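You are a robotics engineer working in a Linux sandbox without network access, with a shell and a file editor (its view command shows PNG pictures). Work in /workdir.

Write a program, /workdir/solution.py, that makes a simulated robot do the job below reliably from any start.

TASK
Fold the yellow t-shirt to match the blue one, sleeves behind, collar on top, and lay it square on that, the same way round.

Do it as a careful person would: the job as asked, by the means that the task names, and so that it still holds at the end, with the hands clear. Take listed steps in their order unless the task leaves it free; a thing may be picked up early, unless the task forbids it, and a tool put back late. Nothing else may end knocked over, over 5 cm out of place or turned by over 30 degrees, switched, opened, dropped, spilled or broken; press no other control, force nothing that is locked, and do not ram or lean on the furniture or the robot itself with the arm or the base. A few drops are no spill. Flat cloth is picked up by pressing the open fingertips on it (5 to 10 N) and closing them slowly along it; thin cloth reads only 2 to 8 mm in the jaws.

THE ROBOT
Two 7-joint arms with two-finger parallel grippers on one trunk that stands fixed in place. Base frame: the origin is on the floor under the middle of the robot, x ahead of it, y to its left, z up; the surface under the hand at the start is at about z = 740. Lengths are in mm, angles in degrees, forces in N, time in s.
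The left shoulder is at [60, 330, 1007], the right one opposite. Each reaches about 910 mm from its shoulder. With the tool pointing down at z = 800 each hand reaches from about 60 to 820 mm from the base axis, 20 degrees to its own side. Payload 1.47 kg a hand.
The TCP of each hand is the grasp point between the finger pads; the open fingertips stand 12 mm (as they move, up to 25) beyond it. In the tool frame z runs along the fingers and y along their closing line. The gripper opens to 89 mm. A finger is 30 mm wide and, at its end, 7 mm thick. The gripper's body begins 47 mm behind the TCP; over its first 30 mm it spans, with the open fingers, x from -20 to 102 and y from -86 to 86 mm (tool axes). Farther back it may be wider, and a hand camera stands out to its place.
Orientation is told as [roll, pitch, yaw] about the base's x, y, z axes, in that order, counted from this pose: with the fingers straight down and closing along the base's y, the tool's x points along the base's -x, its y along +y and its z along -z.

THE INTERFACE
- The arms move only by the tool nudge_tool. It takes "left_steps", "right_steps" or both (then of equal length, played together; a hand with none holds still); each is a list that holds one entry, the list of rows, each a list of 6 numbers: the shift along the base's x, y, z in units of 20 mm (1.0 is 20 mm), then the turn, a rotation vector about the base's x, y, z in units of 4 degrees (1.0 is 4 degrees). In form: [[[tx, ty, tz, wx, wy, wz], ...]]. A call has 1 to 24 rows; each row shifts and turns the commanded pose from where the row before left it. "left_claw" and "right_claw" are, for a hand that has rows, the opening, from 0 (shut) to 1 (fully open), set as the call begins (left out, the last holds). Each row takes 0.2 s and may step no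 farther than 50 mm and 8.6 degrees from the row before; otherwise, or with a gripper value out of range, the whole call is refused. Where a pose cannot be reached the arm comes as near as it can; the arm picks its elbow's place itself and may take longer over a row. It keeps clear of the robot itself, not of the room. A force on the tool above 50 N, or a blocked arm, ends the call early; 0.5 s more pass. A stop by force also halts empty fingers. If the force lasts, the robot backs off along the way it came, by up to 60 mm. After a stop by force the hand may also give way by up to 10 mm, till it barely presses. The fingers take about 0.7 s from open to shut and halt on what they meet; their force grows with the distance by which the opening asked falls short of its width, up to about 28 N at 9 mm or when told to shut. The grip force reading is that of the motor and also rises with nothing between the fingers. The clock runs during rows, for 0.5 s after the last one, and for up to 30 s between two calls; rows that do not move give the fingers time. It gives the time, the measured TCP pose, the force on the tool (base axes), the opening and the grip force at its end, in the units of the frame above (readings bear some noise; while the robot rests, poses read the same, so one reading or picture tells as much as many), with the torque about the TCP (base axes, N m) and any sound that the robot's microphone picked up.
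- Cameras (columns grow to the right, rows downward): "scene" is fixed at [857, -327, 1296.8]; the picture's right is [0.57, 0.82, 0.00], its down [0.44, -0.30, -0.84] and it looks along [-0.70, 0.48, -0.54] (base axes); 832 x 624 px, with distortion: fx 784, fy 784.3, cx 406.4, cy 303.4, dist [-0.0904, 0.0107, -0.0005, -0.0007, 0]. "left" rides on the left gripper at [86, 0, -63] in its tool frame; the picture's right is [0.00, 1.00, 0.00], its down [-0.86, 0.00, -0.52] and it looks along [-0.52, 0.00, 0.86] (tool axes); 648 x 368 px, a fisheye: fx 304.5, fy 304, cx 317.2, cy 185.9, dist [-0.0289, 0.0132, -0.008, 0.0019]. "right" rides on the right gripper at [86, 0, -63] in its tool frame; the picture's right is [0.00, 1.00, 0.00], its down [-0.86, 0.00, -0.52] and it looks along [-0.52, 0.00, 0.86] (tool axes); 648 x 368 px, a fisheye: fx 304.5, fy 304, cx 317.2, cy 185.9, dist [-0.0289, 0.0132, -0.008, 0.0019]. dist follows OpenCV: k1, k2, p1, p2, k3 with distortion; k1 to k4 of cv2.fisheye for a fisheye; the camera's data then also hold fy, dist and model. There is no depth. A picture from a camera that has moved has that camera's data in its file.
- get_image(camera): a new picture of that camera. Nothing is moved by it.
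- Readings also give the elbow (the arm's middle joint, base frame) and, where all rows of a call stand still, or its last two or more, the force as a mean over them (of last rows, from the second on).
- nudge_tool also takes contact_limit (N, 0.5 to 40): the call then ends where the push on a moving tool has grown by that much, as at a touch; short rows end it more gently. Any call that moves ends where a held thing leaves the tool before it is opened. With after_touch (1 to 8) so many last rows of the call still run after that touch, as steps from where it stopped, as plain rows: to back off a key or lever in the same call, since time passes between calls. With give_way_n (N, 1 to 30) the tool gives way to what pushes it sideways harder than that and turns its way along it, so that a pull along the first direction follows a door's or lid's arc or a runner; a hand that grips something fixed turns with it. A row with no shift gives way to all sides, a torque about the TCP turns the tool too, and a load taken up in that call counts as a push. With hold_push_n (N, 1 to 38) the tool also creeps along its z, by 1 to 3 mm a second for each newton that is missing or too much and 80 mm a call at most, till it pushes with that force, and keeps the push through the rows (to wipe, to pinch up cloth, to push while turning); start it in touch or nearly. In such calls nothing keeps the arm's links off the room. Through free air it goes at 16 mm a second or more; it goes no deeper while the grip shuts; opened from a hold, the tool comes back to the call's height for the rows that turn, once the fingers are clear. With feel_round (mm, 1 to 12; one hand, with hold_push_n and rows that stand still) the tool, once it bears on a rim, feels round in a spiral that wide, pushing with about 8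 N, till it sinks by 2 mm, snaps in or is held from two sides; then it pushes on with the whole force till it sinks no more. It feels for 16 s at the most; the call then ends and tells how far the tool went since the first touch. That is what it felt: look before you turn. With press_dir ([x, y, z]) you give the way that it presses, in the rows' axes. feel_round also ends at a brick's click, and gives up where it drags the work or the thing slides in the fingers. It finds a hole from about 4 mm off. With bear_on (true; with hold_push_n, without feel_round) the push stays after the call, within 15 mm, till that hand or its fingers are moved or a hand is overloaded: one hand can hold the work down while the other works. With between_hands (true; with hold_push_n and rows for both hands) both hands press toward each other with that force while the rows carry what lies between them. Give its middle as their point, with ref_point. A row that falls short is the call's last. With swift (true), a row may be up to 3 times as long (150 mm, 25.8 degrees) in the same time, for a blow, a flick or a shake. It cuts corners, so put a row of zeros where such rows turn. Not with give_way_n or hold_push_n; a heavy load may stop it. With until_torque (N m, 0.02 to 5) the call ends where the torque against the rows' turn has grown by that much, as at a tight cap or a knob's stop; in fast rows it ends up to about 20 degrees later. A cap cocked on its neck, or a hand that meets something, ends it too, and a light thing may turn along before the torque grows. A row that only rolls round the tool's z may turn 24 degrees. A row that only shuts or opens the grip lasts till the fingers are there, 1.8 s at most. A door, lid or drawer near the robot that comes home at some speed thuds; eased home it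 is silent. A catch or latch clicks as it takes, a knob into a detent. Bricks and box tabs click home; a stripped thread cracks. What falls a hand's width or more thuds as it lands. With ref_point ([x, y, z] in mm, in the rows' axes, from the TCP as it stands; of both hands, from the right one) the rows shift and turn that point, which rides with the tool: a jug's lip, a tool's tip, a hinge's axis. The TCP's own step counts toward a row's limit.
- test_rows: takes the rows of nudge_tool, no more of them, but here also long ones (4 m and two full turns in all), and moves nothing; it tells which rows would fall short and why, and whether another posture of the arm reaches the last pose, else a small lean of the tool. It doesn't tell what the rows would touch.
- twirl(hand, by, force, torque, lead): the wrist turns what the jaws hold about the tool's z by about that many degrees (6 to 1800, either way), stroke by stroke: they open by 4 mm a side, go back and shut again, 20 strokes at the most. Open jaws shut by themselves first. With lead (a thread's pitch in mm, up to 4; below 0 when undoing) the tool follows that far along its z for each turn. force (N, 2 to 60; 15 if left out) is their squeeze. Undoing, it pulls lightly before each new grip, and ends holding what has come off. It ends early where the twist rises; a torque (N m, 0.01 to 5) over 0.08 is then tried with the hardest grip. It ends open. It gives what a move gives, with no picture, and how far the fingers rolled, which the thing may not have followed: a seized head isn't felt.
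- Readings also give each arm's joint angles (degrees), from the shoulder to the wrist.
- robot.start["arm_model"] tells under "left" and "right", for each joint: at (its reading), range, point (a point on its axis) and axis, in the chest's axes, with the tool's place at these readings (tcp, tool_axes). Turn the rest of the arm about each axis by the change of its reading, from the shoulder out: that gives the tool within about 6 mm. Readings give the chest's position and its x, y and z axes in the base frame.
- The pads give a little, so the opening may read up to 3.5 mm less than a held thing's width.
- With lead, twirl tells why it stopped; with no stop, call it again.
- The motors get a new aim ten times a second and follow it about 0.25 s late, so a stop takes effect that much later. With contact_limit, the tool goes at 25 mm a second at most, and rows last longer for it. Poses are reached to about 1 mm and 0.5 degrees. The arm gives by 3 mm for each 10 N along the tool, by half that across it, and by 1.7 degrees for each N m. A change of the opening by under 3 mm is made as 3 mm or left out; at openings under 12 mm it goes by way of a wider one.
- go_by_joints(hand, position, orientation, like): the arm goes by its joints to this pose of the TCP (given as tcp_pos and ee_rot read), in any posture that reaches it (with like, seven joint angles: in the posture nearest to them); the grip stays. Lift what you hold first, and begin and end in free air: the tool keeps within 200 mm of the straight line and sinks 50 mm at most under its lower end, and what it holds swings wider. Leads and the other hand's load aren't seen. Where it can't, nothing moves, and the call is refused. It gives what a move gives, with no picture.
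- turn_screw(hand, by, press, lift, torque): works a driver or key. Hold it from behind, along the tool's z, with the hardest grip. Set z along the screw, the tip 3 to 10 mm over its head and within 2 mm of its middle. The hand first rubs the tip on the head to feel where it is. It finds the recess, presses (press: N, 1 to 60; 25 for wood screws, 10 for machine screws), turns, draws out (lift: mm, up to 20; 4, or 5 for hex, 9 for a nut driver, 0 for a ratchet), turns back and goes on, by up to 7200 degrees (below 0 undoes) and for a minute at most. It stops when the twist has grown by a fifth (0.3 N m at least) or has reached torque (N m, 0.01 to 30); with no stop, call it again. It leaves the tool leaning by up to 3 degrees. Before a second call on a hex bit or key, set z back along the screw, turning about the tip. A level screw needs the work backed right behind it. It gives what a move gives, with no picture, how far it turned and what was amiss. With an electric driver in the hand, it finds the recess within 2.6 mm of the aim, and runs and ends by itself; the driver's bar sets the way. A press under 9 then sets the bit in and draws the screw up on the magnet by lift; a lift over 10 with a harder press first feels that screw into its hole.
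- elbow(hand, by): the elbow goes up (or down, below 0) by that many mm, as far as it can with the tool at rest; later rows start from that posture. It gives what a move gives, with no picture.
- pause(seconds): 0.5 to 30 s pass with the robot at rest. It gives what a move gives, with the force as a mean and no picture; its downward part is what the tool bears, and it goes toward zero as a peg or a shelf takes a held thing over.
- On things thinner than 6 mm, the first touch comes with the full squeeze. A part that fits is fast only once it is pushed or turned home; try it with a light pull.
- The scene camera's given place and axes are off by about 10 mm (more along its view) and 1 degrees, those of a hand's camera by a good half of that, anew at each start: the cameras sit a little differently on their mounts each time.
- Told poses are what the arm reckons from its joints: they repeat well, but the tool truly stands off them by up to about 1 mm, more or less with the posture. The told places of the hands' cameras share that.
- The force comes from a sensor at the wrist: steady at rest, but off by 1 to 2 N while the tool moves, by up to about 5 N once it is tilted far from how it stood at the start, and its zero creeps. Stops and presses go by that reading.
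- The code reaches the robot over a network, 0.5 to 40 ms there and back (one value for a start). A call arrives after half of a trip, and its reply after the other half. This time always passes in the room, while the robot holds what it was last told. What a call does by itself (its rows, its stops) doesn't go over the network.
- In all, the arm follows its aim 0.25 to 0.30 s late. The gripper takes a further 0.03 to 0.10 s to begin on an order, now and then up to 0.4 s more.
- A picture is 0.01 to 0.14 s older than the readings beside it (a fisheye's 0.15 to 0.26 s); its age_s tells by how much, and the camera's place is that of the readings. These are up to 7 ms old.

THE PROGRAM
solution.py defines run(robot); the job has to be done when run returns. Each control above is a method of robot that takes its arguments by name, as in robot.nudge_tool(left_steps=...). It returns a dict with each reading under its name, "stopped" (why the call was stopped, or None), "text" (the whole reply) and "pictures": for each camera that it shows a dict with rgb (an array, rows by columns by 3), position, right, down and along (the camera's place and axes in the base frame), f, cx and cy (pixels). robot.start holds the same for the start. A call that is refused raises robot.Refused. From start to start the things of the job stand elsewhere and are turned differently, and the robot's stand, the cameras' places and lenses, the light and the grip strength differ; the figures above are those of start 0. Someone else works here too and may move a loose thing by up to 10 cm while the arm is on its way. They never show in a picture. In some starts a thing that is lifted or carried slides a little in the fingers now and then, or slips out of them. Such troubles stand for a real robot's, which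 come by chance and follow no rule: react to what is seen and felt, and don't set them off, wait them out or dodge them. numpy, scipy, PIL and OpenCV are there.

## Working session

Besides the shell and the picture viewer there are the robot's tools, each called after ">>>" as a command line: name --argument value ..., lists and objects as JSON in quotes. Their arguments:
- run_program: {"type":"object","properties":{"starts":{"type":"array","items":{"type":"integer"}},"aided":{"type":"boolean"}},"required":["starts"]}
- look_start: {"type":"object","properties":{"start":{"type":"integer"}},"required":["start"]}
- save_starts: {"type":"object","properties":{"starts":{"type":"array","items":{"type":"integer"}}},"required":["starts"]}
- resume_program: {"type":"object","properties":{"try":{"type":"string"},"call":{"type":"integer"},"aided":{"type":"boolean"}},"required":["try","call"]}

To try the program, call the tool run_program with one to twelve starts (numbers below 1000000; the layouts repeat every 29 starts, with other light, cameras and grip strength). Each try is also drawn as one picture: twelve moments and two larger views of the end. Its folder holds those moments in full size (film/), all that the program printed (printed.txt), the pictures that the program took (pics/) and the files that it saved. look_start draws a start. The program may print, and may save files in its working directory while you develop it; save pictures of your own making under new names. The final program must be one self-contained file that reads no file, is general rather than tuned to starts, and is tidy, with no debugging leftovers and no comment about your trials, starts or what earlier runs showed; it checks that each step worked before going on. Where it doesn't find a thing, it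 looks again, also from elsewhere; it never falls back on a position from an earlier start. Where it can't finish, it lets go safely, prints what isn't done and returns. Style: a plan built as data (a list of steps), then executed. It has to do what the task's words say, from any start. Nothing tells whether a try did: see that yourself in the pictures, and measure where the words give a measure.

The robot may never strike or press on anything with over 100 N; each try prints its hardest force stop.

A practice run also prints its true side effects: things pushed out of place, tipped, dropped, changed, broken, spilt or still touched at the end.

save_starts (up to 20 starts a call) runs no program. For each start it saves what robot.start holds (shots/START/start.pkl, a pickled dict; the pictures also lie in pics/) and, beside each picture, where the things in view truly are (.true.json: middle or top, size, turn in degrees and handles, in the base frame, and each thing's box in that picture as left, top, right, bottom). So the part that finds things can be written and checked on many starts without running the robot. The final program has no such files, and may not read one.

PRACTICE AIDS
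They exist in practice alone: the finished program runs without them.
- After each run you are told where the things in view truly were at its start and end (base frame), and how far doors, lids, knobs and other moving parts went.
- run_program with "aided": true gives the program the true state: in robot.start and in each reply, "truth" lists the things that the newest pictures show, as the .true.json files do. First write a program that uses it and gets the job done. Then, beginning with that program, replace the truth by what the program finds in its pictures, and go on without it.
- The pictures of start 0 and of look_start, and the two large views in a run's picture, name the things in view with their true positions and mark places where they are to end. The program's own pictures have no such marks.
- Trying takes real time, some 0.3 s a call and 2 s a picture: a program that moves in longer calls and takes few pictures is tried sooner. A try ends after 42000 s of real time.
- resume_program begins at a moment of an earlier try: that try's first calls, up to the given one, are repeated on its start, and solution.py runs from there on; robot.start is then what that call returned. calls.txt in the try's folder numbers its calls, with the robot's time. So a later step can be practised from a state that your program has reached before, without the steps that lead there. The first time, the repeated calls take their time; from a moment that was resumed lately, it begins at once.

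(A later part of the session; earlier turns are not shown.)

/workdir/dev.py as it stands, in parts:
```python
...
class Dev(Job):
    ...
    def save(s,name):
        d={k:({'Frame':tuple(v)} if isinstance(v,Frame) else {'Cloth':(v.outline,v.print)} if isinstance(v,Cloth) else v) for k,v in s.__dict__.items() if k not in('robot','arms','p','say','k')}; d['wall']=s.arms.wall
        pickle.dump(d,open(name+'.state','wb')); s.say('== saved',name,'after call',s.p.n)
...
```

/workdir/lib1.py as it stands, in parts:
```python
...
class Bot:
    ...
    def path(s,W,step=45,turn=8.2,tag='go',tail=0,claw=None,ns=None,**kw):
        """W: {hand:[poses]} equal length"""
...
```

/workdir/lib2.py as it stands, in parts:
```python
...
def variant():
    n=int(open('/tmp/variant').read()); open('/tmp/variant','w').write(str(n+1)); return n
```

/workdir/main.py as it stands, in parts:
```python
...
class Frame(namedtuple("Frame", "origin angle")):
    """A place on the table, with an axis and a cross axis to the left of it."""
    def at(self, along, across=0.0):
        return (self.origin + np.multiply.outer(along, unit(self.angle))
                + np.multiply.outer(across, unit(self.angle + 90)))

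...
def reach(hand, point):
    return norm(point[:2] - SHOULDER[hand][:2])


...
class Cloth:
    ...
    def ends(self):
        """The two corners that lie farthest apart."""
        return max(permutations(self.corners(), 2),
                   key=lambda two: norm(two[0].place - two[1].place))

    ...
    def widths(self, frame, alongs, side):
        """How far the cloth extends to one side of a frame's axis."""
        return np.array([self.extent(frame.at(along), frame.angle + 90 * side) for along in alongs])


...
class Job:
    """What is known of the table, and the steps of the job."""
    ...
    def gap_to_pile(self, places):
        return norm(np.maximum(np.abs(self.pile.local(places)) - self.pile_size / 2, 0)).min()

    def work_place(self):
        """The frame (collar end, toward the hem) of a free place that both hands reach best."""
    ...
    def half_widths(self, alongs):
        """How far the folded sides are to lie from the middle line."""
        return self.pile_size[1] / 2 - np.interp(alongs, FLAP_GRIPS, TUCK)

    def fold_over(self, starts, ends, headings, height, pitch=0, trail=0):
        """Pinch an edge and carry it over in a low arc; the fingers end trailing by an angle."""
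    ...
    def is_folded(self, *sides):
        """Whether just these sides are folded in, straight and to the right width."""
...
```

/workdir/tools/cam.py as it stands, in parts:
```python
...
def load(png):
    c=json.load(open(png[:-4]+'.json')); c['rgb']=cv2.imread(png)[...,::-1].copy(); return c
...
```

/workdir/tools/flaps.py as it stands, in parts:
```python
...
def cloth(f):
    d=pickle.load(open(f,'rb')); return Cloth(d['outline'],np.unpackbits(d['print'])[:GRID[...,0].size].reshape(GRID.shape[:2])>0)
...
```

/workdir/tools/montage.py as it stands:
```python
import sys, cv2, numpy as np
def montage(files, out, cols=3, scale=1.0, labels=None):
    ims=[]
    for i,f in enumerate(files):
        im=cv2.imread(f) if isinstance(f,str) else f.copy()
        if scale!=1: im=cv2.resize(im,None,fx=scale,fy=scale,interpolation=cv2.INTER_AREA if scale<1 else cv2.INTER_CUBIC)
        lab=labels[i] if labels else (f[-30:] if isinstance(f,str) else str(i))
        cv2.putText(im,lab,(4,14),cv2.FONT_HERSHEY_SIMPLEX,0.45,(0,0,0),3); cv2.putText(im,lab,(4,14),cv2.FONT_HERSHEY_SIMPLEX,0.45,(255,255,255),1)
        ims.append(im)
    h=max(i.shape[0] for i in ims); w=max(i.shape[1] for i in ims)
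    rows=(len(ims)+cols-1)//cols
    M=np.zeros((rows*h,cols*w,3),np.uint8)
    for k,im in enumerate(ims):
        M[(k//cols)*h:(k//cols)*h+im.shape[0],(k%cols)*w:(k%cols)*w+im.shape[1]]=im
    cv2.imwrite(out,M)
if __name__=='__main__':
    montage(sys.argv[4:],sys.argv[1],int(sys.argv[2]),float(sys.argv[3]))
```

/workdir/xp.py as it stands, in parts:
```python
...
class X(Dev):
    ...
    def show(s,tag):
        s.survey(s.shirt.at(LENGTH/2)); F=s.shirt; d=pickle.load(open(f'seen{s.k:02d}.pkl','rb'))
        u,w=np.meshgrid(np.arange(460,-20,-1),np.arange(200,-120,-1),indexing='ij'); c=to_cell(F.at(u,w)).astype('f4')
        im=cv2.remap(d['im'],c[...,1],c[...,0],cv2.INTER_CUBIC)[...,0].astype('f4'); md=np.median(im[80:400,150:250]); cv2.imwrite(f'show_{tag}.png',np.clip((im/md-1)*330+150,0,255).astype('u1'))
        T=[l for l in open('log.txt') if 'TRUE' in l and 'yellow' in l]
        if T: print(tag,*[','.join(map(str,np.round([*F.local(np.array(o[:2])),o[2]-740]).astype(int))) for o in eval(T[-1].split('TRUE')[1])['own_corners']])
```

```bash
cd /workdir && cat parts/2_vision.py; cat tools/mk.py tools/ed.py tools/shows.py
```

```text
# ------------------------------------------------------------------ seeing
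# Pictures are resampled onto a level grid: rows run along x, columns along y.

CELL = 1.5
GRID = np.stack(np.meshgrid(np.arange(130, 1040, CELL), np.arange(-700, 850, CELL),
                            indexing="ij"), -1).astype(np.float32)
Overhead = namedtuple("Overhead", "rgb seen red green")   # red, green: log R/G, log G/B


def to_place(cells):
    return GRID[0, 0] + np.asarray(cells, float) * CELL


def to_cell(places):
    return (np.asarray(places) - GRID[0, 0]) / CELL


def disc(radius):
    return cv2.getStructuringElement(cv2.MORPH_ELLIPSE, (2 * int(radius / CELL) + 1,) * 2)


def filled(polygon):
    cells = np.round(to_cell(polygon)[:, ::-1]).astype(np.int32)
    return cv2.fillPoly(np.zeros(GRID.shape[:2], np.uint8), [cells], 1) > 0


def largest_outline(mask):
    """The outline of the largest patch, as places 2 mm apart, or None."""
    mask = cv2.morphologyEx(mask.astype(np.uint8), cv2.MORPH_OPEN, disc(3))
    mask = cv2.morphologyEx(mask, cv2.MORPH_CLOSE, disc(4.5))
    contours = cv2.findContours(mask, cv2.RETR_EXTERNAL, cv2.CHAIN_APPROX_NONE)[0]
    contour = max(contours, key=cv2.contourArea, default=None)
    if contour is None or cv2.contourArea(contour) * CELL ** 2 < 8000:
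        return None
    line = ndimage.gaussian_filter1d(to_place(contour[:, 0, ::-1]), 1.5, axis=0, mode="wrap")
    return resampled(line, 2.0)


def resampled(polygon, spacing):
    closed = np.vstack([polygon, polygon[:1]])
    run = np.r_[0, np.cumsum(norm(np.diff(closed, axis=0)))]
    return np.c_[tuple(np.interp(np.arange(0, run[-1], spacing), run, part) for part in closed.T)]


def camera_axes(picture):
    return np.array([picture["right"], picture["down"], picture["along"]]).T


def overhead(picture, height):
    """What a hand's camera shows of the level at this height, without its open fingers."""
    offset = np.dstack([GRID, np.full(GRID.shape[:2], height)]) - picture["position"]
    x, y, z = np.moveaxis((offset @ camera_axes(picture)).astype(np.float32), -1, 0)
    radius = np.hypot(x, y) + 1e-6
    angle = np.arctan2(radius, z)
    scale = angle * np.polyval(np.r_[picture["dist"][::-1], 1], angle ** 2) / radius
    column = (picture["f"] * x * scale + picture["cx"]).astype(np.float32)
    row = (picture["fy"] * y * scale + picture["cy"]).astype(np.float32)
    rows, columns = picture["rgb"].shape[:2]
    middle = np.abs(column - columns / 2)
    below = row - 0.62 * rows
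    fingers = (below > 0) & (middle > 85 - 0.1 * below) & (middle < 170 + 1.2 * below)
    seen = (angle < 1.0) & (row > 1) & (row < rows - 2) & (middle < columns / 2 - 2) & ~fingers
    rgb = cv2.remap(picture["rgb"], column, row, cv2.INTER_LINEAR).astype(np.float32)
    logs = np.log(cv2.GaussianBlur(rgb, (0, 0), 0.8) + 4)
    return Overhead(rgb, seen, logs[..., 0] - logs[..., 1], logs[..., 1] - logs[..., 2])


def matching_places(first, second, half=12, search=24):
    """Pairs of cells that show the same patch in two (texture, seen) views."""
    (a, seen_a), (b, seen_b), edge = first, second, half + search
    both = (seen_a & seen_b).astype(np.uint8)
    both[:edge] = both[-edge:] = both[:, :edge] = both[:, -edge:] = 0
    features = cv2.goodFeaturesToTrack(a[..., 0].copy(), 90, 0.01, 10, mask=both, blockSize=11)
    for j, i in [] if features is None else features.reshape(-1, 2).astype(int):
        score = cv2.matchTemplate(b[i - edge:i + edge + 1, j - edge:j + edge + 1],
                                  a[i - half:i + half + 1, j - half:j + half + 1],
                                  cv2.TM_CCOEFF_NORMED)
        m, n = np.unravel_index(score.argmax(), score.shape)
        best = score[m, n]
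        if best < 0.8 or not (0 < m < 2 * search and 0 < n < 2 * search):
            continue
        peak = [(low - high) / (2 * (low + high - 2 * best) - 1e-9)
                for low, _, high in (score[m - 1:m + 2, n], score[m, n - 1:n + 2])]
        score[max(m - 3, 0):m + 4, max(n - 3, 0):n + 4] = -1
        if score.max() < best - 0.06:
            yield (i, j), (i + m - search + peak[0], j + n - search + peak[1])


def mount_errors(pictures, height=TABLE + 15):
    """How each camera truly sits: the shift and turn that make matching rays meet."""
    views = []
    for picture in pictures:
        view = overhead(picture, height)
        logs = np.log(cv2.GaussianBlur(view.rgb, (0, 0), 1) + 12)
        views.append((logs - cv2.GaussianBlur(logs, (0, 0), 10),
                      cv2.erode(view.seen.astype(np.uint8), disc(22)) > 0))
    matches = [((a, b), cells) for a in range(len(views)) for b in range(a)
               for cells in matching_places(views[a], views[b])]
    if len(matches) < 60:
        raise Mishap("the pictures have too little in common")
    shots, cells = (np.array(part) for part in zip(*matches))
    eyes = np.array([picture["position"] for picture in pictures])[shots]
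    axes = np.array([camera_axes(picture) for picture in pictures])[shots]
    owner = np.array([HANDS.index(picture["hand"]) for picture in pictures])[shots]
    rays = np.dstack([to_place(cells), np.full(shots.shape, height)]) - eyes
    rays = np.einsum("nsji,nsj->nsi", axes, rays)
    usual = np.array([4, 4, 4] + [np.radians(0.5)] * 3)

    def gaps(errors):
        errors = errors.reshape(2, 6) * usual
        turns = Rotation.from_rotvec(errors[:, 3:]).as_matrix()[owner]
        starts = eyes + np.einsum("nsij,nsj->nsi", axes, errors[owner, :3])
        ways = np.einsum("nsij,nsj->nsi", axes @ turns, rays)
        across = np.cross(ways[:, 0], ways[:, 1])
        return np.sum((starts[:, 1] - starts[:, 0]) * across, 1) / (norm(across) + 1e-9)

    errors = np.zeros(12)
    for scale in (6, 2, 1):
        errors = least_squares(lambda e: np.r_[gaps(e) / scale, e], errors, loss="cauchy").x
    return dict(zip(HANDS, errors.reshape(2, 6) * usual))


def corrected(picture, error):
    axes = camera_axes(picture)
    right, down, along = (axes @ Rotation.from_rotvec(error[3:]).as_matrix()).T
    return {**picture, "position": picture["position"] + axes @ error[:3],
            "right": right, "down": down, "along": along}


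def agreed(masks, views, share):
    """Where more than this share of the views that see a cell have it in their mask."""
    votes = sum((mask & view.seen).astype(int) for mask, view in zip(masks, views))
    return votes > share * sum(view.seen.astype(int) for view in views)


def all_in_view(pictures, places):
    seen = np.any([overhead(picture, TABLE).seen for picture in pictures], axis=0)
    return cv2.erode(seen.astype(np.uint8), disc(9))[tuple(to_cell(places).astype(int).T)].all()


def is_yellow(view, tint):
    return (view.green - tint[1] > 0.48) & (view.red - tint[0] > 0.1)


def is_blue(view, tint):
    return view.green - tint[1] < -0.08


def is_print(view, tint):
    return (view.red - tint[0] > 0.7) & (view.green - tint[1] < 0.45)


def table_bounds(views, tints):
    """The near, far, right and left edges of the table."""
    top = agreed([(np.abs(view.red - tint[0]) < 0.12) & (np.abs(view.green - tint[1]) < 0.12)
                  for view, tint in zip(views, tints)], views, 0.5)
    outline = largest_outline(cv2.morphologyEx(top.astype(np.uint8), cv2.MORPH_OPEN, disc(15)))
    if outline is None:
        raise Mishap("the table is not to be seen")
    top = filled(cv2.convexHull(outline.astype(np.float32))[:, 0])
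    rows, columns = (np.flatnonzero(count > 0.55 * count.max()) for count in (top.sum(1), top.sum(0)))
    (near, right), (far, left) = to_place([(rows[0], columns[0]), (rows[-1], columns[-1])])
    return near, far, right, left


def box_of(outline, toward):
    """The frame and size (length, width) of a boxy outline, its axis nearest to a bearing."""
    def spread(angle):
        local = Frame(outline.mean(0), angle).local(outline)
        low, high = np.percentile(local, [6, 94], axis=0)
        return np.minimum(np.abs(np.c_[local - low, local - high]).min(1), 6).mean()

    frame = Frame(outline.mean(0), min(toward + np.arange(-40, 40.1, 0.5), key=spread))
    local = frame.local(outline)
    low, high = local.min(0), local.max(0)
    low[1], high[1] = np.percentile(local[:, 1], [8, 92])
    return Frame(frame.at(*(low + high) / 2), frame.angle), high - low


def rectangle(frame, size, margin=0.0):
    corners = np.array([(1, 1), (1, -1), (-1, -1), (-1, 1)]) * (np.asarray(size) / 2 + margin)
    return frame.at(*corners.T)


# ----------------------------------------------------------- reading the shirt
# Half of the spread shirt: (way from the collar end, half width).

HALF_SHIRT = np.array([(14, 0), (2, 46), (22, 72), (46, 122), (80, 182), (170, 195),
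                       (180, 154), (428, 156), (428, 0)], float)
LENGTH, HEM = 428.0, 312.0
SHIRT = resampled(np.vstack([HALF_SHIRT, HALF_SHIRT[-2:0:-1] * [1, -1]]), 8.0)
IS_COLLAR = SHIRT[:, 0] < 25
IS_SLEEVE = (SHIRT[:, 0] >= 25) & (SHIRT[:, 0] < 200)
IS_SIDE = (SHIRT[:, 0] >= 200) & (SHIRT[:, 0] < LENGTH - 35)
Corner = namedtuple("Corner", "place outward angle")


class Cloth:
    """The yellow shirt as seen from above."""

    def __init__(self, outline, print_mask):
        self.outline = outline
        self.mask = filled(outline)
        self.middle = to_place(ndimage.center_of_mass(self.mask))
        self.area = self.mask.sum() * CELL ** 2
        self.print = print_mask & self.mask
        self.face_up = self.print.sum() * CELL ** 2 > 120
        inside, outside = (cv2.distanceTransform(part.astype(np.uint8), cv2.DIST_L2, 5)
                           for part in (self.mask, ~self.mask))
        self.depths = (inside - outside) * CELL

    def depth(self, places):
        """How far places lie inside the outline."""
        return ndimage.map_coordinates(self.depths, to_cell(places).T, order=1, mode="nearest")

    def corners(self, arm=14):
        line = self.outline
        back, on = np.roll(line, arm, 0) - line, np.roll(line, -arm, 0) - line
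        angles = np.degrees(np.arccos(np.clip(np.sum(back * on, 1) / norm(back) / norm(on), -1, 1)))
        angles[self.depth(line + (back + on) / 2) < 0] = 180
        sharpest = ndimage.minimum_filter1d(angles, 2 * arm + 1, mode="wrap") == angles
        return [Corner(line[i], bearing(-back[i] - on[i]), angles[i])
                for i in np.flatnonzero(sharpest & (angles < 165))]

    def fitted(self, frame, points, weights):
        """The frame nearby in which these points lie best on the outline, and their misses."""
        def misses(shift):
            return self.depth(Frame(frame.origin + shift[:2], frame.angle + shift[2]).at(*points.T))

        shift = least_squares(lambda shift: misses(shift) * weights, np.full(3, 0.5), loss="soft_l1",
                              f_scale=3, diff_step=0.05, max_nfev=30).x
        return Frame(frame.origin + shift[:2], wrap(frame.angle + shift[2])), misses(shift)

    def as_spread(self):
        """The frame (collar end, toward the hem) of the best fitting spread shirt, and its misses."""
        weights = np.where(IS_COLLAR | IS_SIDE, 1.0, 0.08)
        guesses = [Frame(self.middle - unit(angle) * 0.55 * LENGTH, angle) for angle in range(0, 360, 10)]
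        guesses.sort(key=lambda frame: np.abs(self.depth(frame.at(*SHIRT.T)) * weights).mean())
        return min((self.fitted(frame, SHIRT, weights) for frame in guesses[:6]),
                   key=lambda fit: np.abs(fit[1] * weights).mean())

    def unlike_hem(self, corners):
        """Under 1 for a straight edge of the hem's length, with straight sides about square to it."""
        frame, span = between(*(corner.place for corner in corners))
        if not 0.8 < span / HEM < 1.1 or frame.local(self.middle)[0] > -60:
            return np.inf
        bow = self.lengths(frame.moved(-60), np.linspace(30 - span / 2, span / 2 - 30, 15)) - 60
        alongs = np.arange(-135, -20, 10)
        widths = np.transpose([self.widths(frame, alongs, side) for side in (1, -1)])
        slopes, ends = np.polyfit(alongs, widths, 1)
        kinks = widths - ends - np.outer(alongs, slopes)
        return np.abs(np.r_[bow / 26, kinks.ravel() / 8.5, slopes / 0.42, slopes.sum() / 0.42,
                            (ends - span / 2) / 33, (ends.sum() + 7 - HEM) / 36]).max()

    def hem(self):
        """The hem's corners, if they show; first the left one, as seen from the collar."""
        likely = [two for two in permutations(self.corners(), 2) if self.unlike_hem(two) < 1]
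        return min(likely, key=self.unlike_hem, default=())

    def corner_near(self, place):
        near = [corner for corner in self.corners() if norm(corner.place - place) < 60]
        return min(near, key=lambda corner: norm(corner.place - place) + corner.angle / 2, default=None)

    def farthest(self, angle):
        """The corner that stands out most toward a bearing."""
        return max(self.corners(), key=lambda corner: corner.place @ unit(angle) - corner.angle / 4)

    def ends(self):
        """The two corners that lie farthest apart."""
        return max(permutations(self.corners(), 2),
                   key=lambda two: norm(two[0].place - two[1].place))

    def extent(self, start, angle):
        """How far the cloth extends from a place toward a bearing."""
        ways = np.arange(0, 480.0)
        inside = np.flatnonzero(self.depth(Frame(start, angle).at(ways)) > 0)
        return ways[inside[-1]] if len(inside) else 0.0

    def lengths(self, frame, acrosses):
        """How far the cloth extends along a frame's axis, at places beside it."""
        return np.array([self.extent(frame.at(0, across), frame.angle) for across in acrosses])

    def widths(self, frame, alongs, side):
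        """How far the cloth extends to one side of a frame's axis."""
        return np.array([self.extent(frame.at(along), frame.angle + 90 * side) for along in alongs])
"""mk.py dev [moves] -> one-file solution.py with logging;  mk.py final -> tidy solution.py"""
import sys, re, subprocess
subprocess.run(['python3','/workdir/build.py'])
src=open('/workdir/main.py').read()
if sys.argv[1]=='final':
    src=src.replace('\n    def note(self, *args, **facts):\n        pass\n','')
    src=''.join(l for l in src.splitlines(True) if 'self.note(' not in l)
else:
    dev=open('/workdir/dev.py').read().split('from main import *\n')[1].split('def variant')[0]
    dev=dev.replace("f.filename.endswith('main.py')","f.filename.endswith('solution.py') and f.name not in('call','cloth_in')")
    dev=''.join(l for l in dev.splitlines(True) if 'def load' not in l and "'/workdir/runs/'" not in l)
    src+='\nimport sys, os, time, pickle, traceback\n'+dev+f'''
def run(robot):
    j=Dev(robot); j.p.extra=('stack/move',)
    get_bearings(j); j.say('table',j.near,j.arms.wall,j.left,'pile',np.round(j.pile.origin),round(j.pile.angle),j.pile_size,'work',j.work)
    stage=0
    for k in range({int(sys.argv[2])}):
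        stacks=j.stacks; new=attempt(j,stage); j.say('STAGE',stage,'->',new); print(stage,'->',new,end='; ')
        stage=new; j.save(f's{{stage}}_{{k}}')
        if j.stacks>stacks:
            j.photograph({{'left':pitched(j.pile.at(-60,210),900,j.pile.angle-75,70)}})
            if {'True' if len(sys.argv)<4 else 'stage==5'}: break
            j.arms.rest()
'''
open('/workdir/solution.py','w').write(src)
def sub(f,a,b,n=1):
    s=open(f).read(); assert s.count(a)>=1,(f,a); assert n==0 or s.count(a)==n,(f,a,s.count(a)); open(f,'w').write(s.replace(a,b))
M='/workdir/parts/1_motion.py'; V='/workdir/parts/2_vision.py'; J='/workdir/parts/3_job.py'; P='/workdir/parts/4_plan.py'; H='/workdir/parts/0_head.py'
import sys,glob,cv2; sys.path[:0]=['/workdir/tools']
from montage import montage
F=[f for d in sys.argv[1:] for f in sorted(glob.glob(f'/workdir/runs/{d}_*/show_*.png'))]
montage([cv2.imread(f) for f in F],'/tmp/a.png',min(len(F),6),.8,[f[14:17]+' '+f.split('show_')[1][:-4] for f in F])
```

```bash
cd /workdir && ls runs | tail -60; ls tools; ls shots | head -50
```

```text
018_start9
019_start0
019_start1
019_start11
019_start2
019_start6
019_start9
020_start0
020_start1
020_start11
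020_start2
020_start6
020_start9
021_start0
021_start18
021_start2
021_start24
021_start4
021_start9
022_start1
022_start11
022_start17
022_start18
022_start22
022_start6
023_start32
023_start33
023_start46
023_start47
023_start53
023_start60
024_start61
024_start62
024_start63
024_start65
024_start76
024_start82
025_start61
025_start62
025_start63
025_start65
025_start76
025_start82
026_start104
026_start105
026_start111
026_start89
026_start91
026_start95
027_start91
028_start89
029_start91
030_start91
031_start91
032_start91
033_start91
034_start91
035_start91
036_start91
037_start91
cam.py
corners.py
ed.py
fake.py
final.py
final2.py
flaps.py
hems.py
mk.py
montage.py
multi.py
osheet.py
seen.py
sheet.py
shows.py
story.py
strips.py
t1.py
t2.py
top.py
tr.py
0
1
10
11
12
13
14
15
16
17
18
19
2
20
21
22
23
24
25
26
27
28
29
3
30
31
4
5
6
7
8
9
```

```bash
cd /workdir && cat tools/t1.py tools/t2.py; sed -n 1,80p tools/fake.py; grep -h "^table" runs/02[156]_*/log.txt runs/022_*/log.txt | cut -c1-200; cat shots/2/pics/*scene*.true.json | head -c 1500
```

```text
import sys; sys.path[:0]=['/workdir','/workdir/tools']
from fake import *; from dev import *
for n in map(int,sys.argv[1:]):
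    enter(n); r=Fake(n); j=Dev(r); t=time.time()
    j.look_round(); print(n,'table',round(j.near),'pile',np.round(j.pile.origin),round(j.pile.angle),'work',j.work,round(time.time()-t))
    j.spread(); j.is_spread()
    r.cloth=j.work.moved(440,0,180).at(*SHIRT.T); j.survey(j.work.at(200)); assert not j.is_spread(); j.spread()
    r.cloth=Frame(np.mean(j.laid,0)+[0,415],-90).at(*(SHIRT*[1,min(1,(norm(j.laid[0]-j.laid[1])+20)/HEM)]).T); j.survey(j.work.at(200)); j.spread(); assert j.lays==2
    S=SHIRT.copy(); r.cloth=j.work.at(*S.T); j.survey(j.work.at(200)); assert j.is_spread()
    j.fold_side(1); S[:,1]=np.minimum(S[:,1],j.half_widths(S[:,0])); r.cloth=j.work.at(*S.T); j.survey(j.work.at(200)); assert j.is_folded(1)
    j.fold_side(-1,1); S[:,1]=np.maximum(S[:,1],-j.half_widths(S[:,0])); r.cloth=j.work.at(*S.T); j.survey(j.work.at(200)); assert j.is_folded(-1,1)
    j.fold_hem(); r.cloth=rectangle(j.work.moved(88),(215,180)); j.survey(j.work.at(200)); assert j.is_packet()
    j.stack(); r.cloth=rectangle(r.pile,(224,184)); r.apple=r.pile.moved(-50); j.survey(j.work.at(200)); print(j.is_stacked())
    print(round(time.time()-t),*[l[:40]+l[l.index('BAD'):] for l in open('log.txt') if 'BAD' in l])
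import sys; sys.path[:0]=['/workdir','/workdir/tools']
from fake import *
import runpy
run=runpy.run_path('/workdir/solution.py')['run']
enter(6); run(Fake(6)); print(open('log.txt').read()[-300:])
"""kinematic stand-in for the robot: checks row limits and python errors; renders a flat synthetic scene"""
import pickle, json, numpy as np, os, sys, copy, cv2
from scipy.spatial.transform import Rotation as Rot
sys.path.insert(0,'/workdir'); import main as M
class Fake:
    class Refused(Exception): pass
    def __init__(s,n):
        s.start=pickle.load(open(f'/workdir/shots/{n}/start.pkl','rb')); s.st={k:v for k,v in s.start.items() if k not in('pictures','arm_model')}
        T=[t for f in('right','scene','left') for t in json.load(open(f'/workdir/shots/{n}/pics/000_{f}.true.json'))['things']]
        b=[t for t in T if 'blue' in t['name']][0]; y=[t for t in T if 'yellow' in t['name']][0]
        s.pile=M.Frame(np.array(b['centre'][:2],float),b['yaw']+90); s.yc=y['centre'][1]
        s.cloth=M.Frame(np.array(y['centre'][:2],float),0).at(*np.array([(130,-70),(20,100),(-60,110),(-110,-20),(-30,-90)],float).T); s.apple=None
        rng=np.random.default_rng(0); s.noise=cv2.GaussianBlur(rng.normal(0,1,M.GRID.shape[:2]).astype('f4'),(0,0),2)[...,None]
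        s.x0=350 if n in(2,3,4,6,7,15,16) else 285; s.hook=None; s.worst=[]
    def ground(s):
        g=np.zeros(M.GRID.shape[:2]+(3,),'f4'); g[:]=(150,130,120); X,Y=M.GRID[...,0],M.GRID[...,1]
        g[(X>s.x0)&(X<s.x0+650)&(abs(Y-s.yc+150)<490)]=(90,112,135)
        g[M.filled(M.rectangle(s.pile,(219,177)))]=(60,90,160); g[M.filled(M.rectangle(s.pile.moved(-40),(50,50)))]=(190,40,40)
        g[M.filled(s.cloth)]=(200,160,50)
        if s.apple is not None: g[M.filled(M.rectangle(s.apple,(50,50)))]=(190,40,40)
        return np.clip(g*(1+s.noise*.35),0,255).astype('u1')
    def get_image(s,camera):
        p=dict(s.start['pictures'][camera]); R=Rot.from_euler('xyz',s.st[camera+'_ee_rot'],degrees=True).as_matrix()@np.diag([-1.,1,-1])
        p['position']=np.array(s.st[camera+'_tcp_pos'])+R@[86,0,-63]; p['right']=R@[0,1,0]; p['down']=R@[-.856,0,-.517]; p['along']=R@[-.517,0,.856]; p['dist']=np.zeros(4)
        u,v=np.meshgrid((np.arange(648)-p['cx'])/p['f'],(np.arange(368)-p['cy'])/p['fy']); t=np.hypot(u,v)+1e-9
        d=(np.sin(t)*u/t)[...,None]*p['right']+(np.sin(t)*v/t)[...,None]*p['down']+np.cos(t)[...,None]*p['along']
        k=(745-p['position'][2])/np.minimum(d[...,2],-1e-3); c=M.to_cell(p['position'][:2]+k[...,None]*d[...,:2]).astype('f4')
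        p['rgb']=cv2.remap(s.ground(),c[...,1],c[...,0],cv2.INTER_LINEAR); return {'pictures':{camera:p}}
    def nudge_tool(s,**kw):
        s.st=dict(s.st); L=set(); s.st['stopped']=None
        for h in('left','right'):
            if h+'_steps' in kw:
                rows=np.array(kw[h+'_steps'][0],float); L.add(len(rows)); k=3 if kw.get('swift') else 1
                assert 1<=len(rows)<=24 and np.linalg.norm(rows[:,:3],axis=1).max()*20<=50*k and np.linalg.norm(rows[:,3:],axis=1).max()*4<=8.6*k
                if 'contact_limit' in kw: rows=rows[:2]; s.st['stopped']='touch'
                p=np.array(s.st[h+'_tcp_pos']); R=Rot.from_euler('xyz',s.st[h+'_ee_rot'],degrees=True)
                for r in rows: p=p+r[:3]*20; R=Rot.from_rotvec(r[3:]*4,degrees=True)*R
                if 'hold_push_n' in kw and h+'_claw' not in kw: p[2]-=10
                s.st[h+'_ft_force']=[0,0,7*('hold_push_n' in kw)]
                s.st[h+'_tcp_pos']=p.tolist(); s.st[h+'_ee_rot']=R.as_euler('xyz',degrees=True).tolist()
                if h+'_claw' in kw: s.st[h+'_grip_width']=max(3,89*kw[h+'_claw'])
        assert len(L)==1; s.st['clock']+=0.2*L.pop()+0.6
        A=M.Arms.__new__(M.Arms); A.reading=s.st; P=A.poses(); sh={h:M.arm_shape(h,P[h]) for h in P}
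        gap=(M.norm(sh['left'][1][:,None]-sh['right'][1])-M.RADII[:,None]-M.RADII).min()
        s.st.pop('clear',0)
        if gap<8 or any(not 235<v[0]<640 for v in sh.values()): s.st['clear']=f"BAD gap {gap:.0f} spans {[round(v[0]) for v in sh.values()]}"
        if s.hook: s.hook(s)
        return s.st
    def go_by_joints(s,hand,position,orientation,like=None):
        s.st=dict(s.st); s.st['stopped']=None; s.st.pop('clear',0); s.st[hand+'_tcp_pos']=list(position); s.st[hand+'_ee_rot']=list(orientation); s.st[hand+'_joint angles']=list(like); s.st['clock']+=3; return s.st
    def pause(s,seconds): s.st['clock']+=seconds; return s.st
def enter(n):
    d=f'/tmp/fake/x_start{n}'; os.makedirs(d+'/pics',exist_ok=True); os.chdir(d); open('pics/a','w'); open('log.txt','w')
if __name__=='__main__':
    import solution
    for n in sys.argv[1:]:
        enter(n); solution.run(Fake(int(n))); t=open('log.txt').read(); print(n,t.count('\n'),'lines; BAD',t.count('BAD'))
table 299.5 943.0 486.5 pile [ 552. -236.] -27 [220.77702359 179.97922914] work Frame(origin=array([320, 120]), angle=-10)
table 301.0 940.0 381.5 pile [ 618. -327.] -26 [219.55645607 177.81359509] work Frame(origin=array([305,   0]), angle=0)
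table 352.0 989.5 633.5 pile [ 582. -101.] 0 [217.37943109 177.13929597] work Frame(origin=array([380, 380]), angle=-30)
table 299.5 941.5 384.5 pile [ 543. -420.] -10 [219.00683115 178.58841164] work Frame(origin=array([305,   0]), angle=0)
table 349.0 986.5 729.5 pile [567.  15.] -26 [219.54180993 178.57839125] work Frame(origin=array([365, 460]), angle=-30)
table 250.0 890.5 483.5 pile [ 463. -253.] -8 [219.3558007  178.39479884] work Frame(origin=array([335, 100]), angle=-10)
table 350.5 986.5 431.0 pile [ 528. -387.] -10 [217.55083146 176.59013846] work Frame(origin=array([375.5,   0. ]), angle=0)
table 350.5 986.5 731.0 pile [568.  16.] -26 [219.27774305 177.95191585] work Frame(origin=array([360.5, 420. ]), angle=-25)
table 200.5 839.5 531.5 pile [ 461. -222.] -8 [219.72258237 177.75557239] work Frame(origin=array([315.5, 100. ]), angle=0)
table 350.5 988.0 633.5 pile [ 589. -149.] 32 [219.39567395 176.14157111] work Frame(origin=array([345.5, 200. ]), angle=-5)
table 301.0 943.0 386.0 pile [ 619. -325.] -25 [219.40702832 178.74972721] work Frame(origin=array([341.,   0.]), angle=0)
table 298.0 940.0 383.0 pile [ 544. -422.] -7 [222.22362584 178.32553922] work Frame(origin=array([338.,   0.]), angle=0)
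table 199.0 841.0 786.5 pile [460.  19.] 19 [222.67050162 177.04878282] work Frame(origin=array([284., 440.]), angle=-20)
table 302.5 937.0 383.0 pile [ 618. -325.] -26 [218.76072676 177.20411903] work Frame(origin=array([342.5,   0. ]), angle=0)
table 298.0 938.5 383.0 pile [ 542. -420.] -7 [221.76793435 176.91400634] work Frame(origin=array([338.,   0.]), angle=0)
table 349.0 989.5 633.5 pile [ 581. -101.] 0 [217.18039818 177.21485958] work Frame(origin=array([359., 280.]), angle=-15)
table 352.0 985.0 726.5 pile [567.  14.] -25 [217.63614278 176.34112949] work Frame(origin=array([362., 420.]), angle=-25)
table 251.5 889.0 434.0 pile [ 494. -379.] 4 [218.40345383 177.24039555] work Frame(origin=array([291.5,   0. ]), angle=0)
table 248.5 889.0 483.5 pile [ 505. -226.] -26 [220.53966128 178.57677436] work Frame(origin=array([333.5, 140. ]), angle=0)
table 253.0 887.5 480.5 pile [ 461. -256.] -21 [218.14232184 178.03767169] work Frame(origin=array([338.,  80.]), angle=0)
table 196.0 838.0 783.5 pile [459.  18.] 19 [220.77292924 176.48372989] work Frame(origin=array([281., 440.]), angle=-20)
table 301.0 940.0 381.5 pile [ 618. -327.] -26 [219.56174201 177.89747036] work Frame(origin=array([341.,   0.]), angle=0)
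table 299.5 938.5 432.5 pile [ 491. -266.] 3 [218.35213415 177.35259875] work Frame(origin=array([339.5,  60. ]), angle=0)
table 349.0 988.0 533.0 pile [ 636. -192.] 29 [220.03421829 176.0334442 ] work Frame(origin=array([359., 140.]), angle=0)
{"time_s": 0.0, "things": [{"name": "yellow t-shirt", "centre": [601.0, 139.0, 766.0], "corners": [[502.0, 201.0, 745.0], [521.0, 78.0, 771.0], [675.0, 26.0, 747.0], [661.0, 237.0, 748.0]], "top_z": 813.0, "own_corners": [[617.0, 128.0, 741.0], [598.0, 192.0, 741.0], [585.0, 232.0, 745.0], [647.0, 52.0, 741.0]], "lies_open": 0.24, "neck": [629.0, 250.0, 741.0], "box": [137, 420, 388, 626]}, {"name": "folded blue t-shirt", "centre": [584.0, -102.0, 771.0], "size": [189.0, 229.0, 21.0], "yaw": -90.0, "tilt": 0, "foot_top_z": [761.0, 782.0], "box": [48, 323, 273, 461]}, {"name": "folded green t-shirt", "centre": [594.0, -100.0, 750.0], "size": [189.0, 229.0, 21.0], "yaw": -93.0, "tilt": 0, "foot_top_z": [738.0, 762.0], "box": [50, 387, 273, 481]}]}
```

```bash
cd /workdir && cat > tools/lay.py <<'E'
import sys,json,pickle,glob,re; sys.path[:0]=['/workdir','/workdir/tools']
from main import *
known={}
for f in glob.glob('/workdir/runs/0[12]*/log.txt'):
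    n=int(f.split('start')[1].split('/')[0])%29
    for l in open(f):
        if l.startswith('table'):
            try: known[n]=[float(x) for x in l.split()[1:4]]
            except Exception: pass
def layout(n):
    T=[t for f in('right','scene','left') for t in json.load(open(f'/workdir/shots/{n}/pics/000_{f}.true.json'))['things']]
    b=[t for t in T if 'blue' in t['name']]
    if not b: return None
    b=b[0]; j=Job.__new__(Job); j.pile=Frame(np.array(b['centre'][:2],float),b['yaw']+90); j.pile_size=np.array([219,178.])
    j.near,_,j.left=known.get(n,(350 if b['centre'][0]>520 else 250,0,b['centre'][1]+730)); j.known=n in known
    return j
if __name__=='__main__':
  for n in range(29):
    j=layout(n)
    if j is None: print(n,'none'); continue
    w=j.work_place()
    print(n,j.known,round(j.near),round(j.left),'pile',j.pile.origin,j.pile.angle,'work',np.round(w.origin),w.angle,'reach sleeve',round(reach('right',w.at(120,175))),'hem',round(reach('right',w.at(393,143))),'gap after right flap',round(j.gap_to_pile(w.at(np.arange(0,430,10),-90))))
E
python3 tools/lay.py
```

```text
0 True 300 486 pile [ 552. -238.] -26.0 work [340. 120.] 0 reach sleeve 742 hem 897 gap after right flap 140
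1 True 248 484 pile [ 508. -228.] -27.0 work [334. 140.] 0 reach sleeve 756 hem 906 gap after right flap 149
2 True 352 634 pile [ 584. -102.] 0.0 work [362. 280.] -15 reach sleeve 880 hem 967 gap after right flap 107
3 True 352 432 pile [ 533. -388.] -10.0 work [377.   0.] 0 reach sleeve 668 hem 853 gap after right flap 191
4 True 349 730 pile [570.  16.] -28.0 work [374. 460.] -30 reach sleeve 1016 hem 1021 gap after right flap 106
5 True 200 532 pile [ 463. -223.] -8.0 work [316. 100.] 0 reach sleeve 712 hem 865 gap after right flap 130
6 True 349 533 pile [ 638. -192.] 28.0 work [359. 140.] 0 reach sleeve 769 hem 924 gap after right flap 112
7 True 350 634 pile [ 589. -148.] 30.0 work [346. 200.] -5 reach sleeve 811 hem 940 gap after right flap 100
8 True 252 434 pile [ 494. -379.] 3.0 work [292.   0.] 0 reach sleeve 615 hem 783 gap after right flap 194
9 True 250 484 pile [ 465. -253.] -8.0 work [350.  60.] 0 reach sleeve 698 hem 866 gap after right flap 120
10 False 350 442 pile [ 559. -288.] -5.0 work [375  40] 0 reach sleeve 697 hem 874 gap after right flap 140
11 True 252 480 pile [ 463. -257.] -20.0 work [322.  80.] 0 reach sleeve 698 hem 857 gap after right flap 126
12 False 250 398 pile [ 446. -332.] -15.0 work [290   0] 0 reach sleeve 614 hem 782 gap after right flap 128
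13 False 350 563 pile [ 544. -167.] -21.0 work [345 200] -5 reach sleeve 811 hem 939 gap after right flap 143
14 False 250 473 pile [ 471. -257.] 0.0 work [320  80] 0 reach sleeve 698 hem 856 gap after right flap 158
15 False 350 575 pile [ 571. -155.] 18.0 work [360 180] -5 reach sleeve 802 hem 937 gap after right flap 101
16 False 350 412 pile [ 598. -318.] -2.0 work [375  20] 0 reach sleeve 682 hem 863 gap after right flap 155
17 True 199 786 pile [461.  20.] 17.0 work [284. 440.] -20 reach sleeve 977 hem 1003 gap after right flap 107
18 True 301 383 pile [ 619. -328.] -26.0 work [341.   0.] 0 reach sleeve 645 hem 823 gap after right flap 110
19 False 250 587 pile [ 476. -143.] 11.0 work [320 180] 0 reach sleeve 783 hem 923 gap after right flap 125
20 False 250 374 pile [ 434. -356.] -24.0 work [290   0] 0 reach sleeve 614 hem 782 gap after right flap 140
21 False 250 457 pile [ 488. -273.] -6.0 work [305  60] 0 reach sleeve 673 hem 831 gap after right flap 143
22 True 300 432 pile [ 495. -266.] 2.0 work [340.  60.] 0 reach sleeve 692 hem 858 gap after right flap 143
23 False 250 507 pile [ 421. -223.] 6.0 work [335 120] 0 reach sleeve 739 hem 893 gap after right flap 153
24 True 298 383 pile [ 546. -421.] -10.0 work [338.   0.] 0 reach sleeve 643 hem 821 gap after right flap 224
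25 False 250 473 pile [ 450. -257.] 2.0 work [320  80] 0 reach sleeve 698 hem 856 gap after right flap 154
26 False 350 463 pile [ 539. -267.] -10.0 work [375  60] 0 reach sleeve 713 hem 886 gap after right flap 130
27 False 250 350 pile [ 489. -380.] 10.0 work [290   0] 0 reach sleeve 614 hem 782 gap after right flap 183
28 False 350 445 pile [ 528. -285.] -32.0 work [375  80] 0 reach sleeve 729 hem 898 gap after right flap 142
```

```bash
cd /workdir
cat > solution.py <<'E'
import sys; sys.path.insert(0,'/workdir')
from xp import *
def run(robot):
    j=X(robot); j.load("026_start91/s1_2"); F=j.shirt; side=1; H=dict.fromkeys(HANDS, F.angle)
    edges=j.cloth.widths(F,FLAP_GRIPS,side)-13; print(j.cloth.widths(F,range(60,200,10),side))
    starts=F.at(FLAP_GRIPS,side*edges); ends=F.at(FLAP_GRIPS,side*(2*(j.half_widths(FLAP_GRIPS)+TAKEN_UP)-edges))
    j.fold_over({'left':starts[1]},{'left':ends[1]},H,20,trail=35); j.show('a_hem'); j.save('go1')
    print(j.cloth.widths(F,range(60,200,10),side))
    e=j.cloth.widths(F,[120],side)[0]-13
    j.fold_over({'left':F.at(120,side*e)},{'left':ends[0]},H,20,trail=35); j.show('b_sleeve')
    j.is_folded(1); j.save('s2')
    print(open('log.txt').read().split('NOTE')[-1])
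E
```

```text
(no output)
```

>>> resume_program --try "026_start91" --call 99 --aided true

```text
start 91: the program ran to its end; ended at 274 s after 33 calls; force stops 0; side effects: none; picture: runs/038_start91/film.png
truly, at the start (base frame, mm): yellow t-shirt middle [552.0, 238.0, 766.0], its own corners (two of the hem, then the upper outer ends) [[569.0, 228.0, 741.0], [542.0, 290.0, 741.0], [525.0, 329.0, 745.0], [608.0, 156.0, 741.0]], the middle of its top edge [566.0, 351.0, 741.0], 24% lying open; folded blue t-shirt middle [570.0, 16.0, 771.0], turned -118.0 degrees; folded green t-shirt middle [579.0, 19.0, 750.0], turned -121.0 degrees
truly, at the end (base frame, mm): yellow t-shirt middle [545.0, 304.0, 746.0], its own corners (two of the hem, then the upper outer ends) [[748.0, 255.0, 751.0], [674.0, 115.0, 744.0], [388.0, 223.0, 741.0], [504.0, 379.0, 755.0]], the middle of its top edge [383.0, 416.0, 742.0], 71% lying open
[176. 184. 189. 193. 196. 199. 202. 206. 209. 199. 189. 183. 166. 162.]
a_hem 422,28,11 413,-136,4 109,-166,1 146,167,1
[123. 142. 158. 169. 181. 187. 189. 191. 192. 192. 192. 194. 195. 186.]
b_sleeve 418,22,11 413,-136,4 109,-166,1 144,25,15
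 folded frame=[374.0, 418.0]@-25.5 left=[78, 79, 81, 83, 87, 82, 80, 73] right=[188, 203, 212, 161, 158, 157, 155, 150] collar=19 worst=19 end=425
== saved s2 after call 33
```

```bash
cd /workdir && python3 tools/shows.py 038 034
```

```text
(no output)
```

View /tmp/a.png

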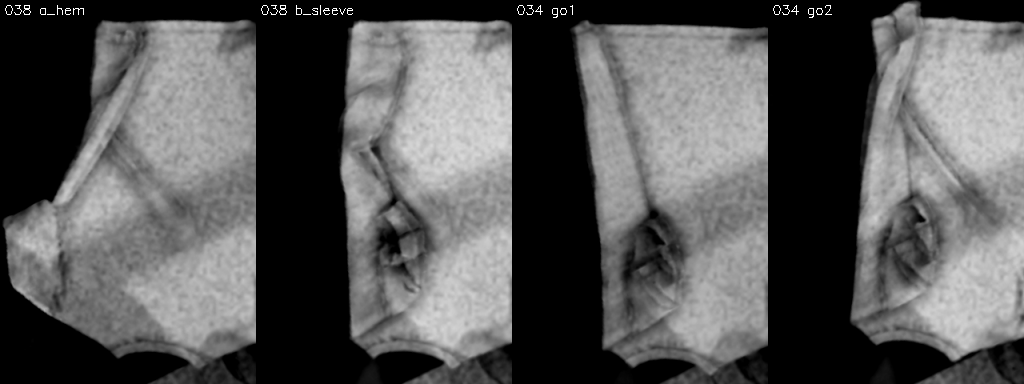

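```bash
cd /workdir && grep "saved" runs/038_start91/log.txt; tail -3 runs/038_start91/calls.txt | cut -c1-120
cat > solution.py <<'E'
import sys; sys.path.insert(0,'/workdir')
from xp import *
V=[(157,120),(157,108)]
def run(robot):
    a,b=V[variant()]
    j=X(robot); j.load("038_start91/go1"); F=j.shirt; side=1; H=dict.fromkeys(HANDS, F.angle)
    e=j.cloth.widths(F,[a],side)[0]-13
    j.fold_over({'left':F.at(a,side*e)},{'left':F.at(b,2*(j.half_widths(120)+TAKEN_UP)-e)},H,20,trail=35); j.show(f'{a}_{b}')
    j.is_folded(1); j.save('s2')
    print(open('log.txt').read().split('NOTE')[-1])
E
echo 0 > /tmp/variant
```

```text
== saved go1 after call 17
== saved s2 after call 33
130 268.2 s get_image
131 270.8 s go_by_joints
132 273.8 s go_by_joints
```

>>> resume_program --try "038_start91" --call 116 --aided true

```text
start 91: the program ran to its end; ended at 272 s after 16 calls; force stops 0; side effects: none; picture: runs/039_start91/film.png
truly, at the start (base frame, mm): yellow t-shirt middle [552.0, 238.0, 766.0], its own corners (two of the hem, then the upper outer ends) [[569.0, 228.0, 741.0], [542.0, 290.0, 741.0], [525.0, 329.0, 745.0], [608.0, 156.0, 741.0]], the middle of its top edge [566.0, 351.0, 741.0], 24% lying open; folded blue t-shirt middle [570.0, 16.0, 771.0], turned -118.0 degrees; folded green t-shirt middle [579.0, 19.0, 750.0], turned -121.0 degrees
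truly, at the end (base frame, mm): yellow t-shirt middle [540.0, 308.0, 746.0], its own corners (two of the hem, then the upper outer ends) [[749.0, 256.0, 751.0], [674.0, 115.0, 744.0], [388.0, 223.0, 741.0], [489.0, 395.0, 766.0]], the middle of its top edge [376.0, 412.0, 742.0], 73% lying open
157_120 418,23,11 413,-136,4 109,-166,1 123,33,26
 folded frame=[369.0, 417.0]@-24.7 left=[100, 97, 90, 86, 83, 80, 79, 73] right=[182, 203, 211, 160, 157, 157, 155, 152] collar=19 worst=19 end=428
== saved s2 after call 16
```

>>> resume_program --try "038_start91" --call 116 --aided true

```text
start 91: the program ran to its end; ended at 273 s after 16 calls; force stops 0; side effects: none; picture: runs/040_start91/film.png
truly, at the start (base frame, mm): yellow t-shirt middle [552.0, 238.0, 766.0], its own corners (two of the hem, then the upper outer ends) [[569.0, 228.0, 741.0], [542.0, 290.0, 741.0], [525.0, 329.0, 745.0], [608.0, 156.0, 741.0]], the middle of its top edge [566.0, 351.0, 741.0], 24% lying open; folded blue t-shirt middle [570.0, 16.0, 771.0], turned -118.0 degrees; folded green t-shirt middle [579.0, 19.0, 750.0], turned -121.0 degrees
truly, at the end (base frame, mm): yellow t-shirt middle [538.0, 308.0, 746.0], its own corners (two of the hem, then the upper outer ends) [[750.0, 254.0, 753.0], [674.0, 115.0, 744.0], [388.0, 223.0, 741.0], [482.0, 398.0, 763.0]], the middle of its top edge [375.0, 412.0, 742.0], 72% lying open
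157_108 420,22,13 413,-136,4 109,-166,1 116,33,23
 folded frame=[364.0, 413.0]@-23.9 left=[112, 104, 91, 83, 82, 81, 79, 72] right=[178, 198, 207, 157, 157, 156, 155, 152] collar=15 worst=23 end=429
== saved s2 after call 16
```

```bash
cd /workdir && python3 tools/shows.py 038 039 040
```

```text
(no output)
```

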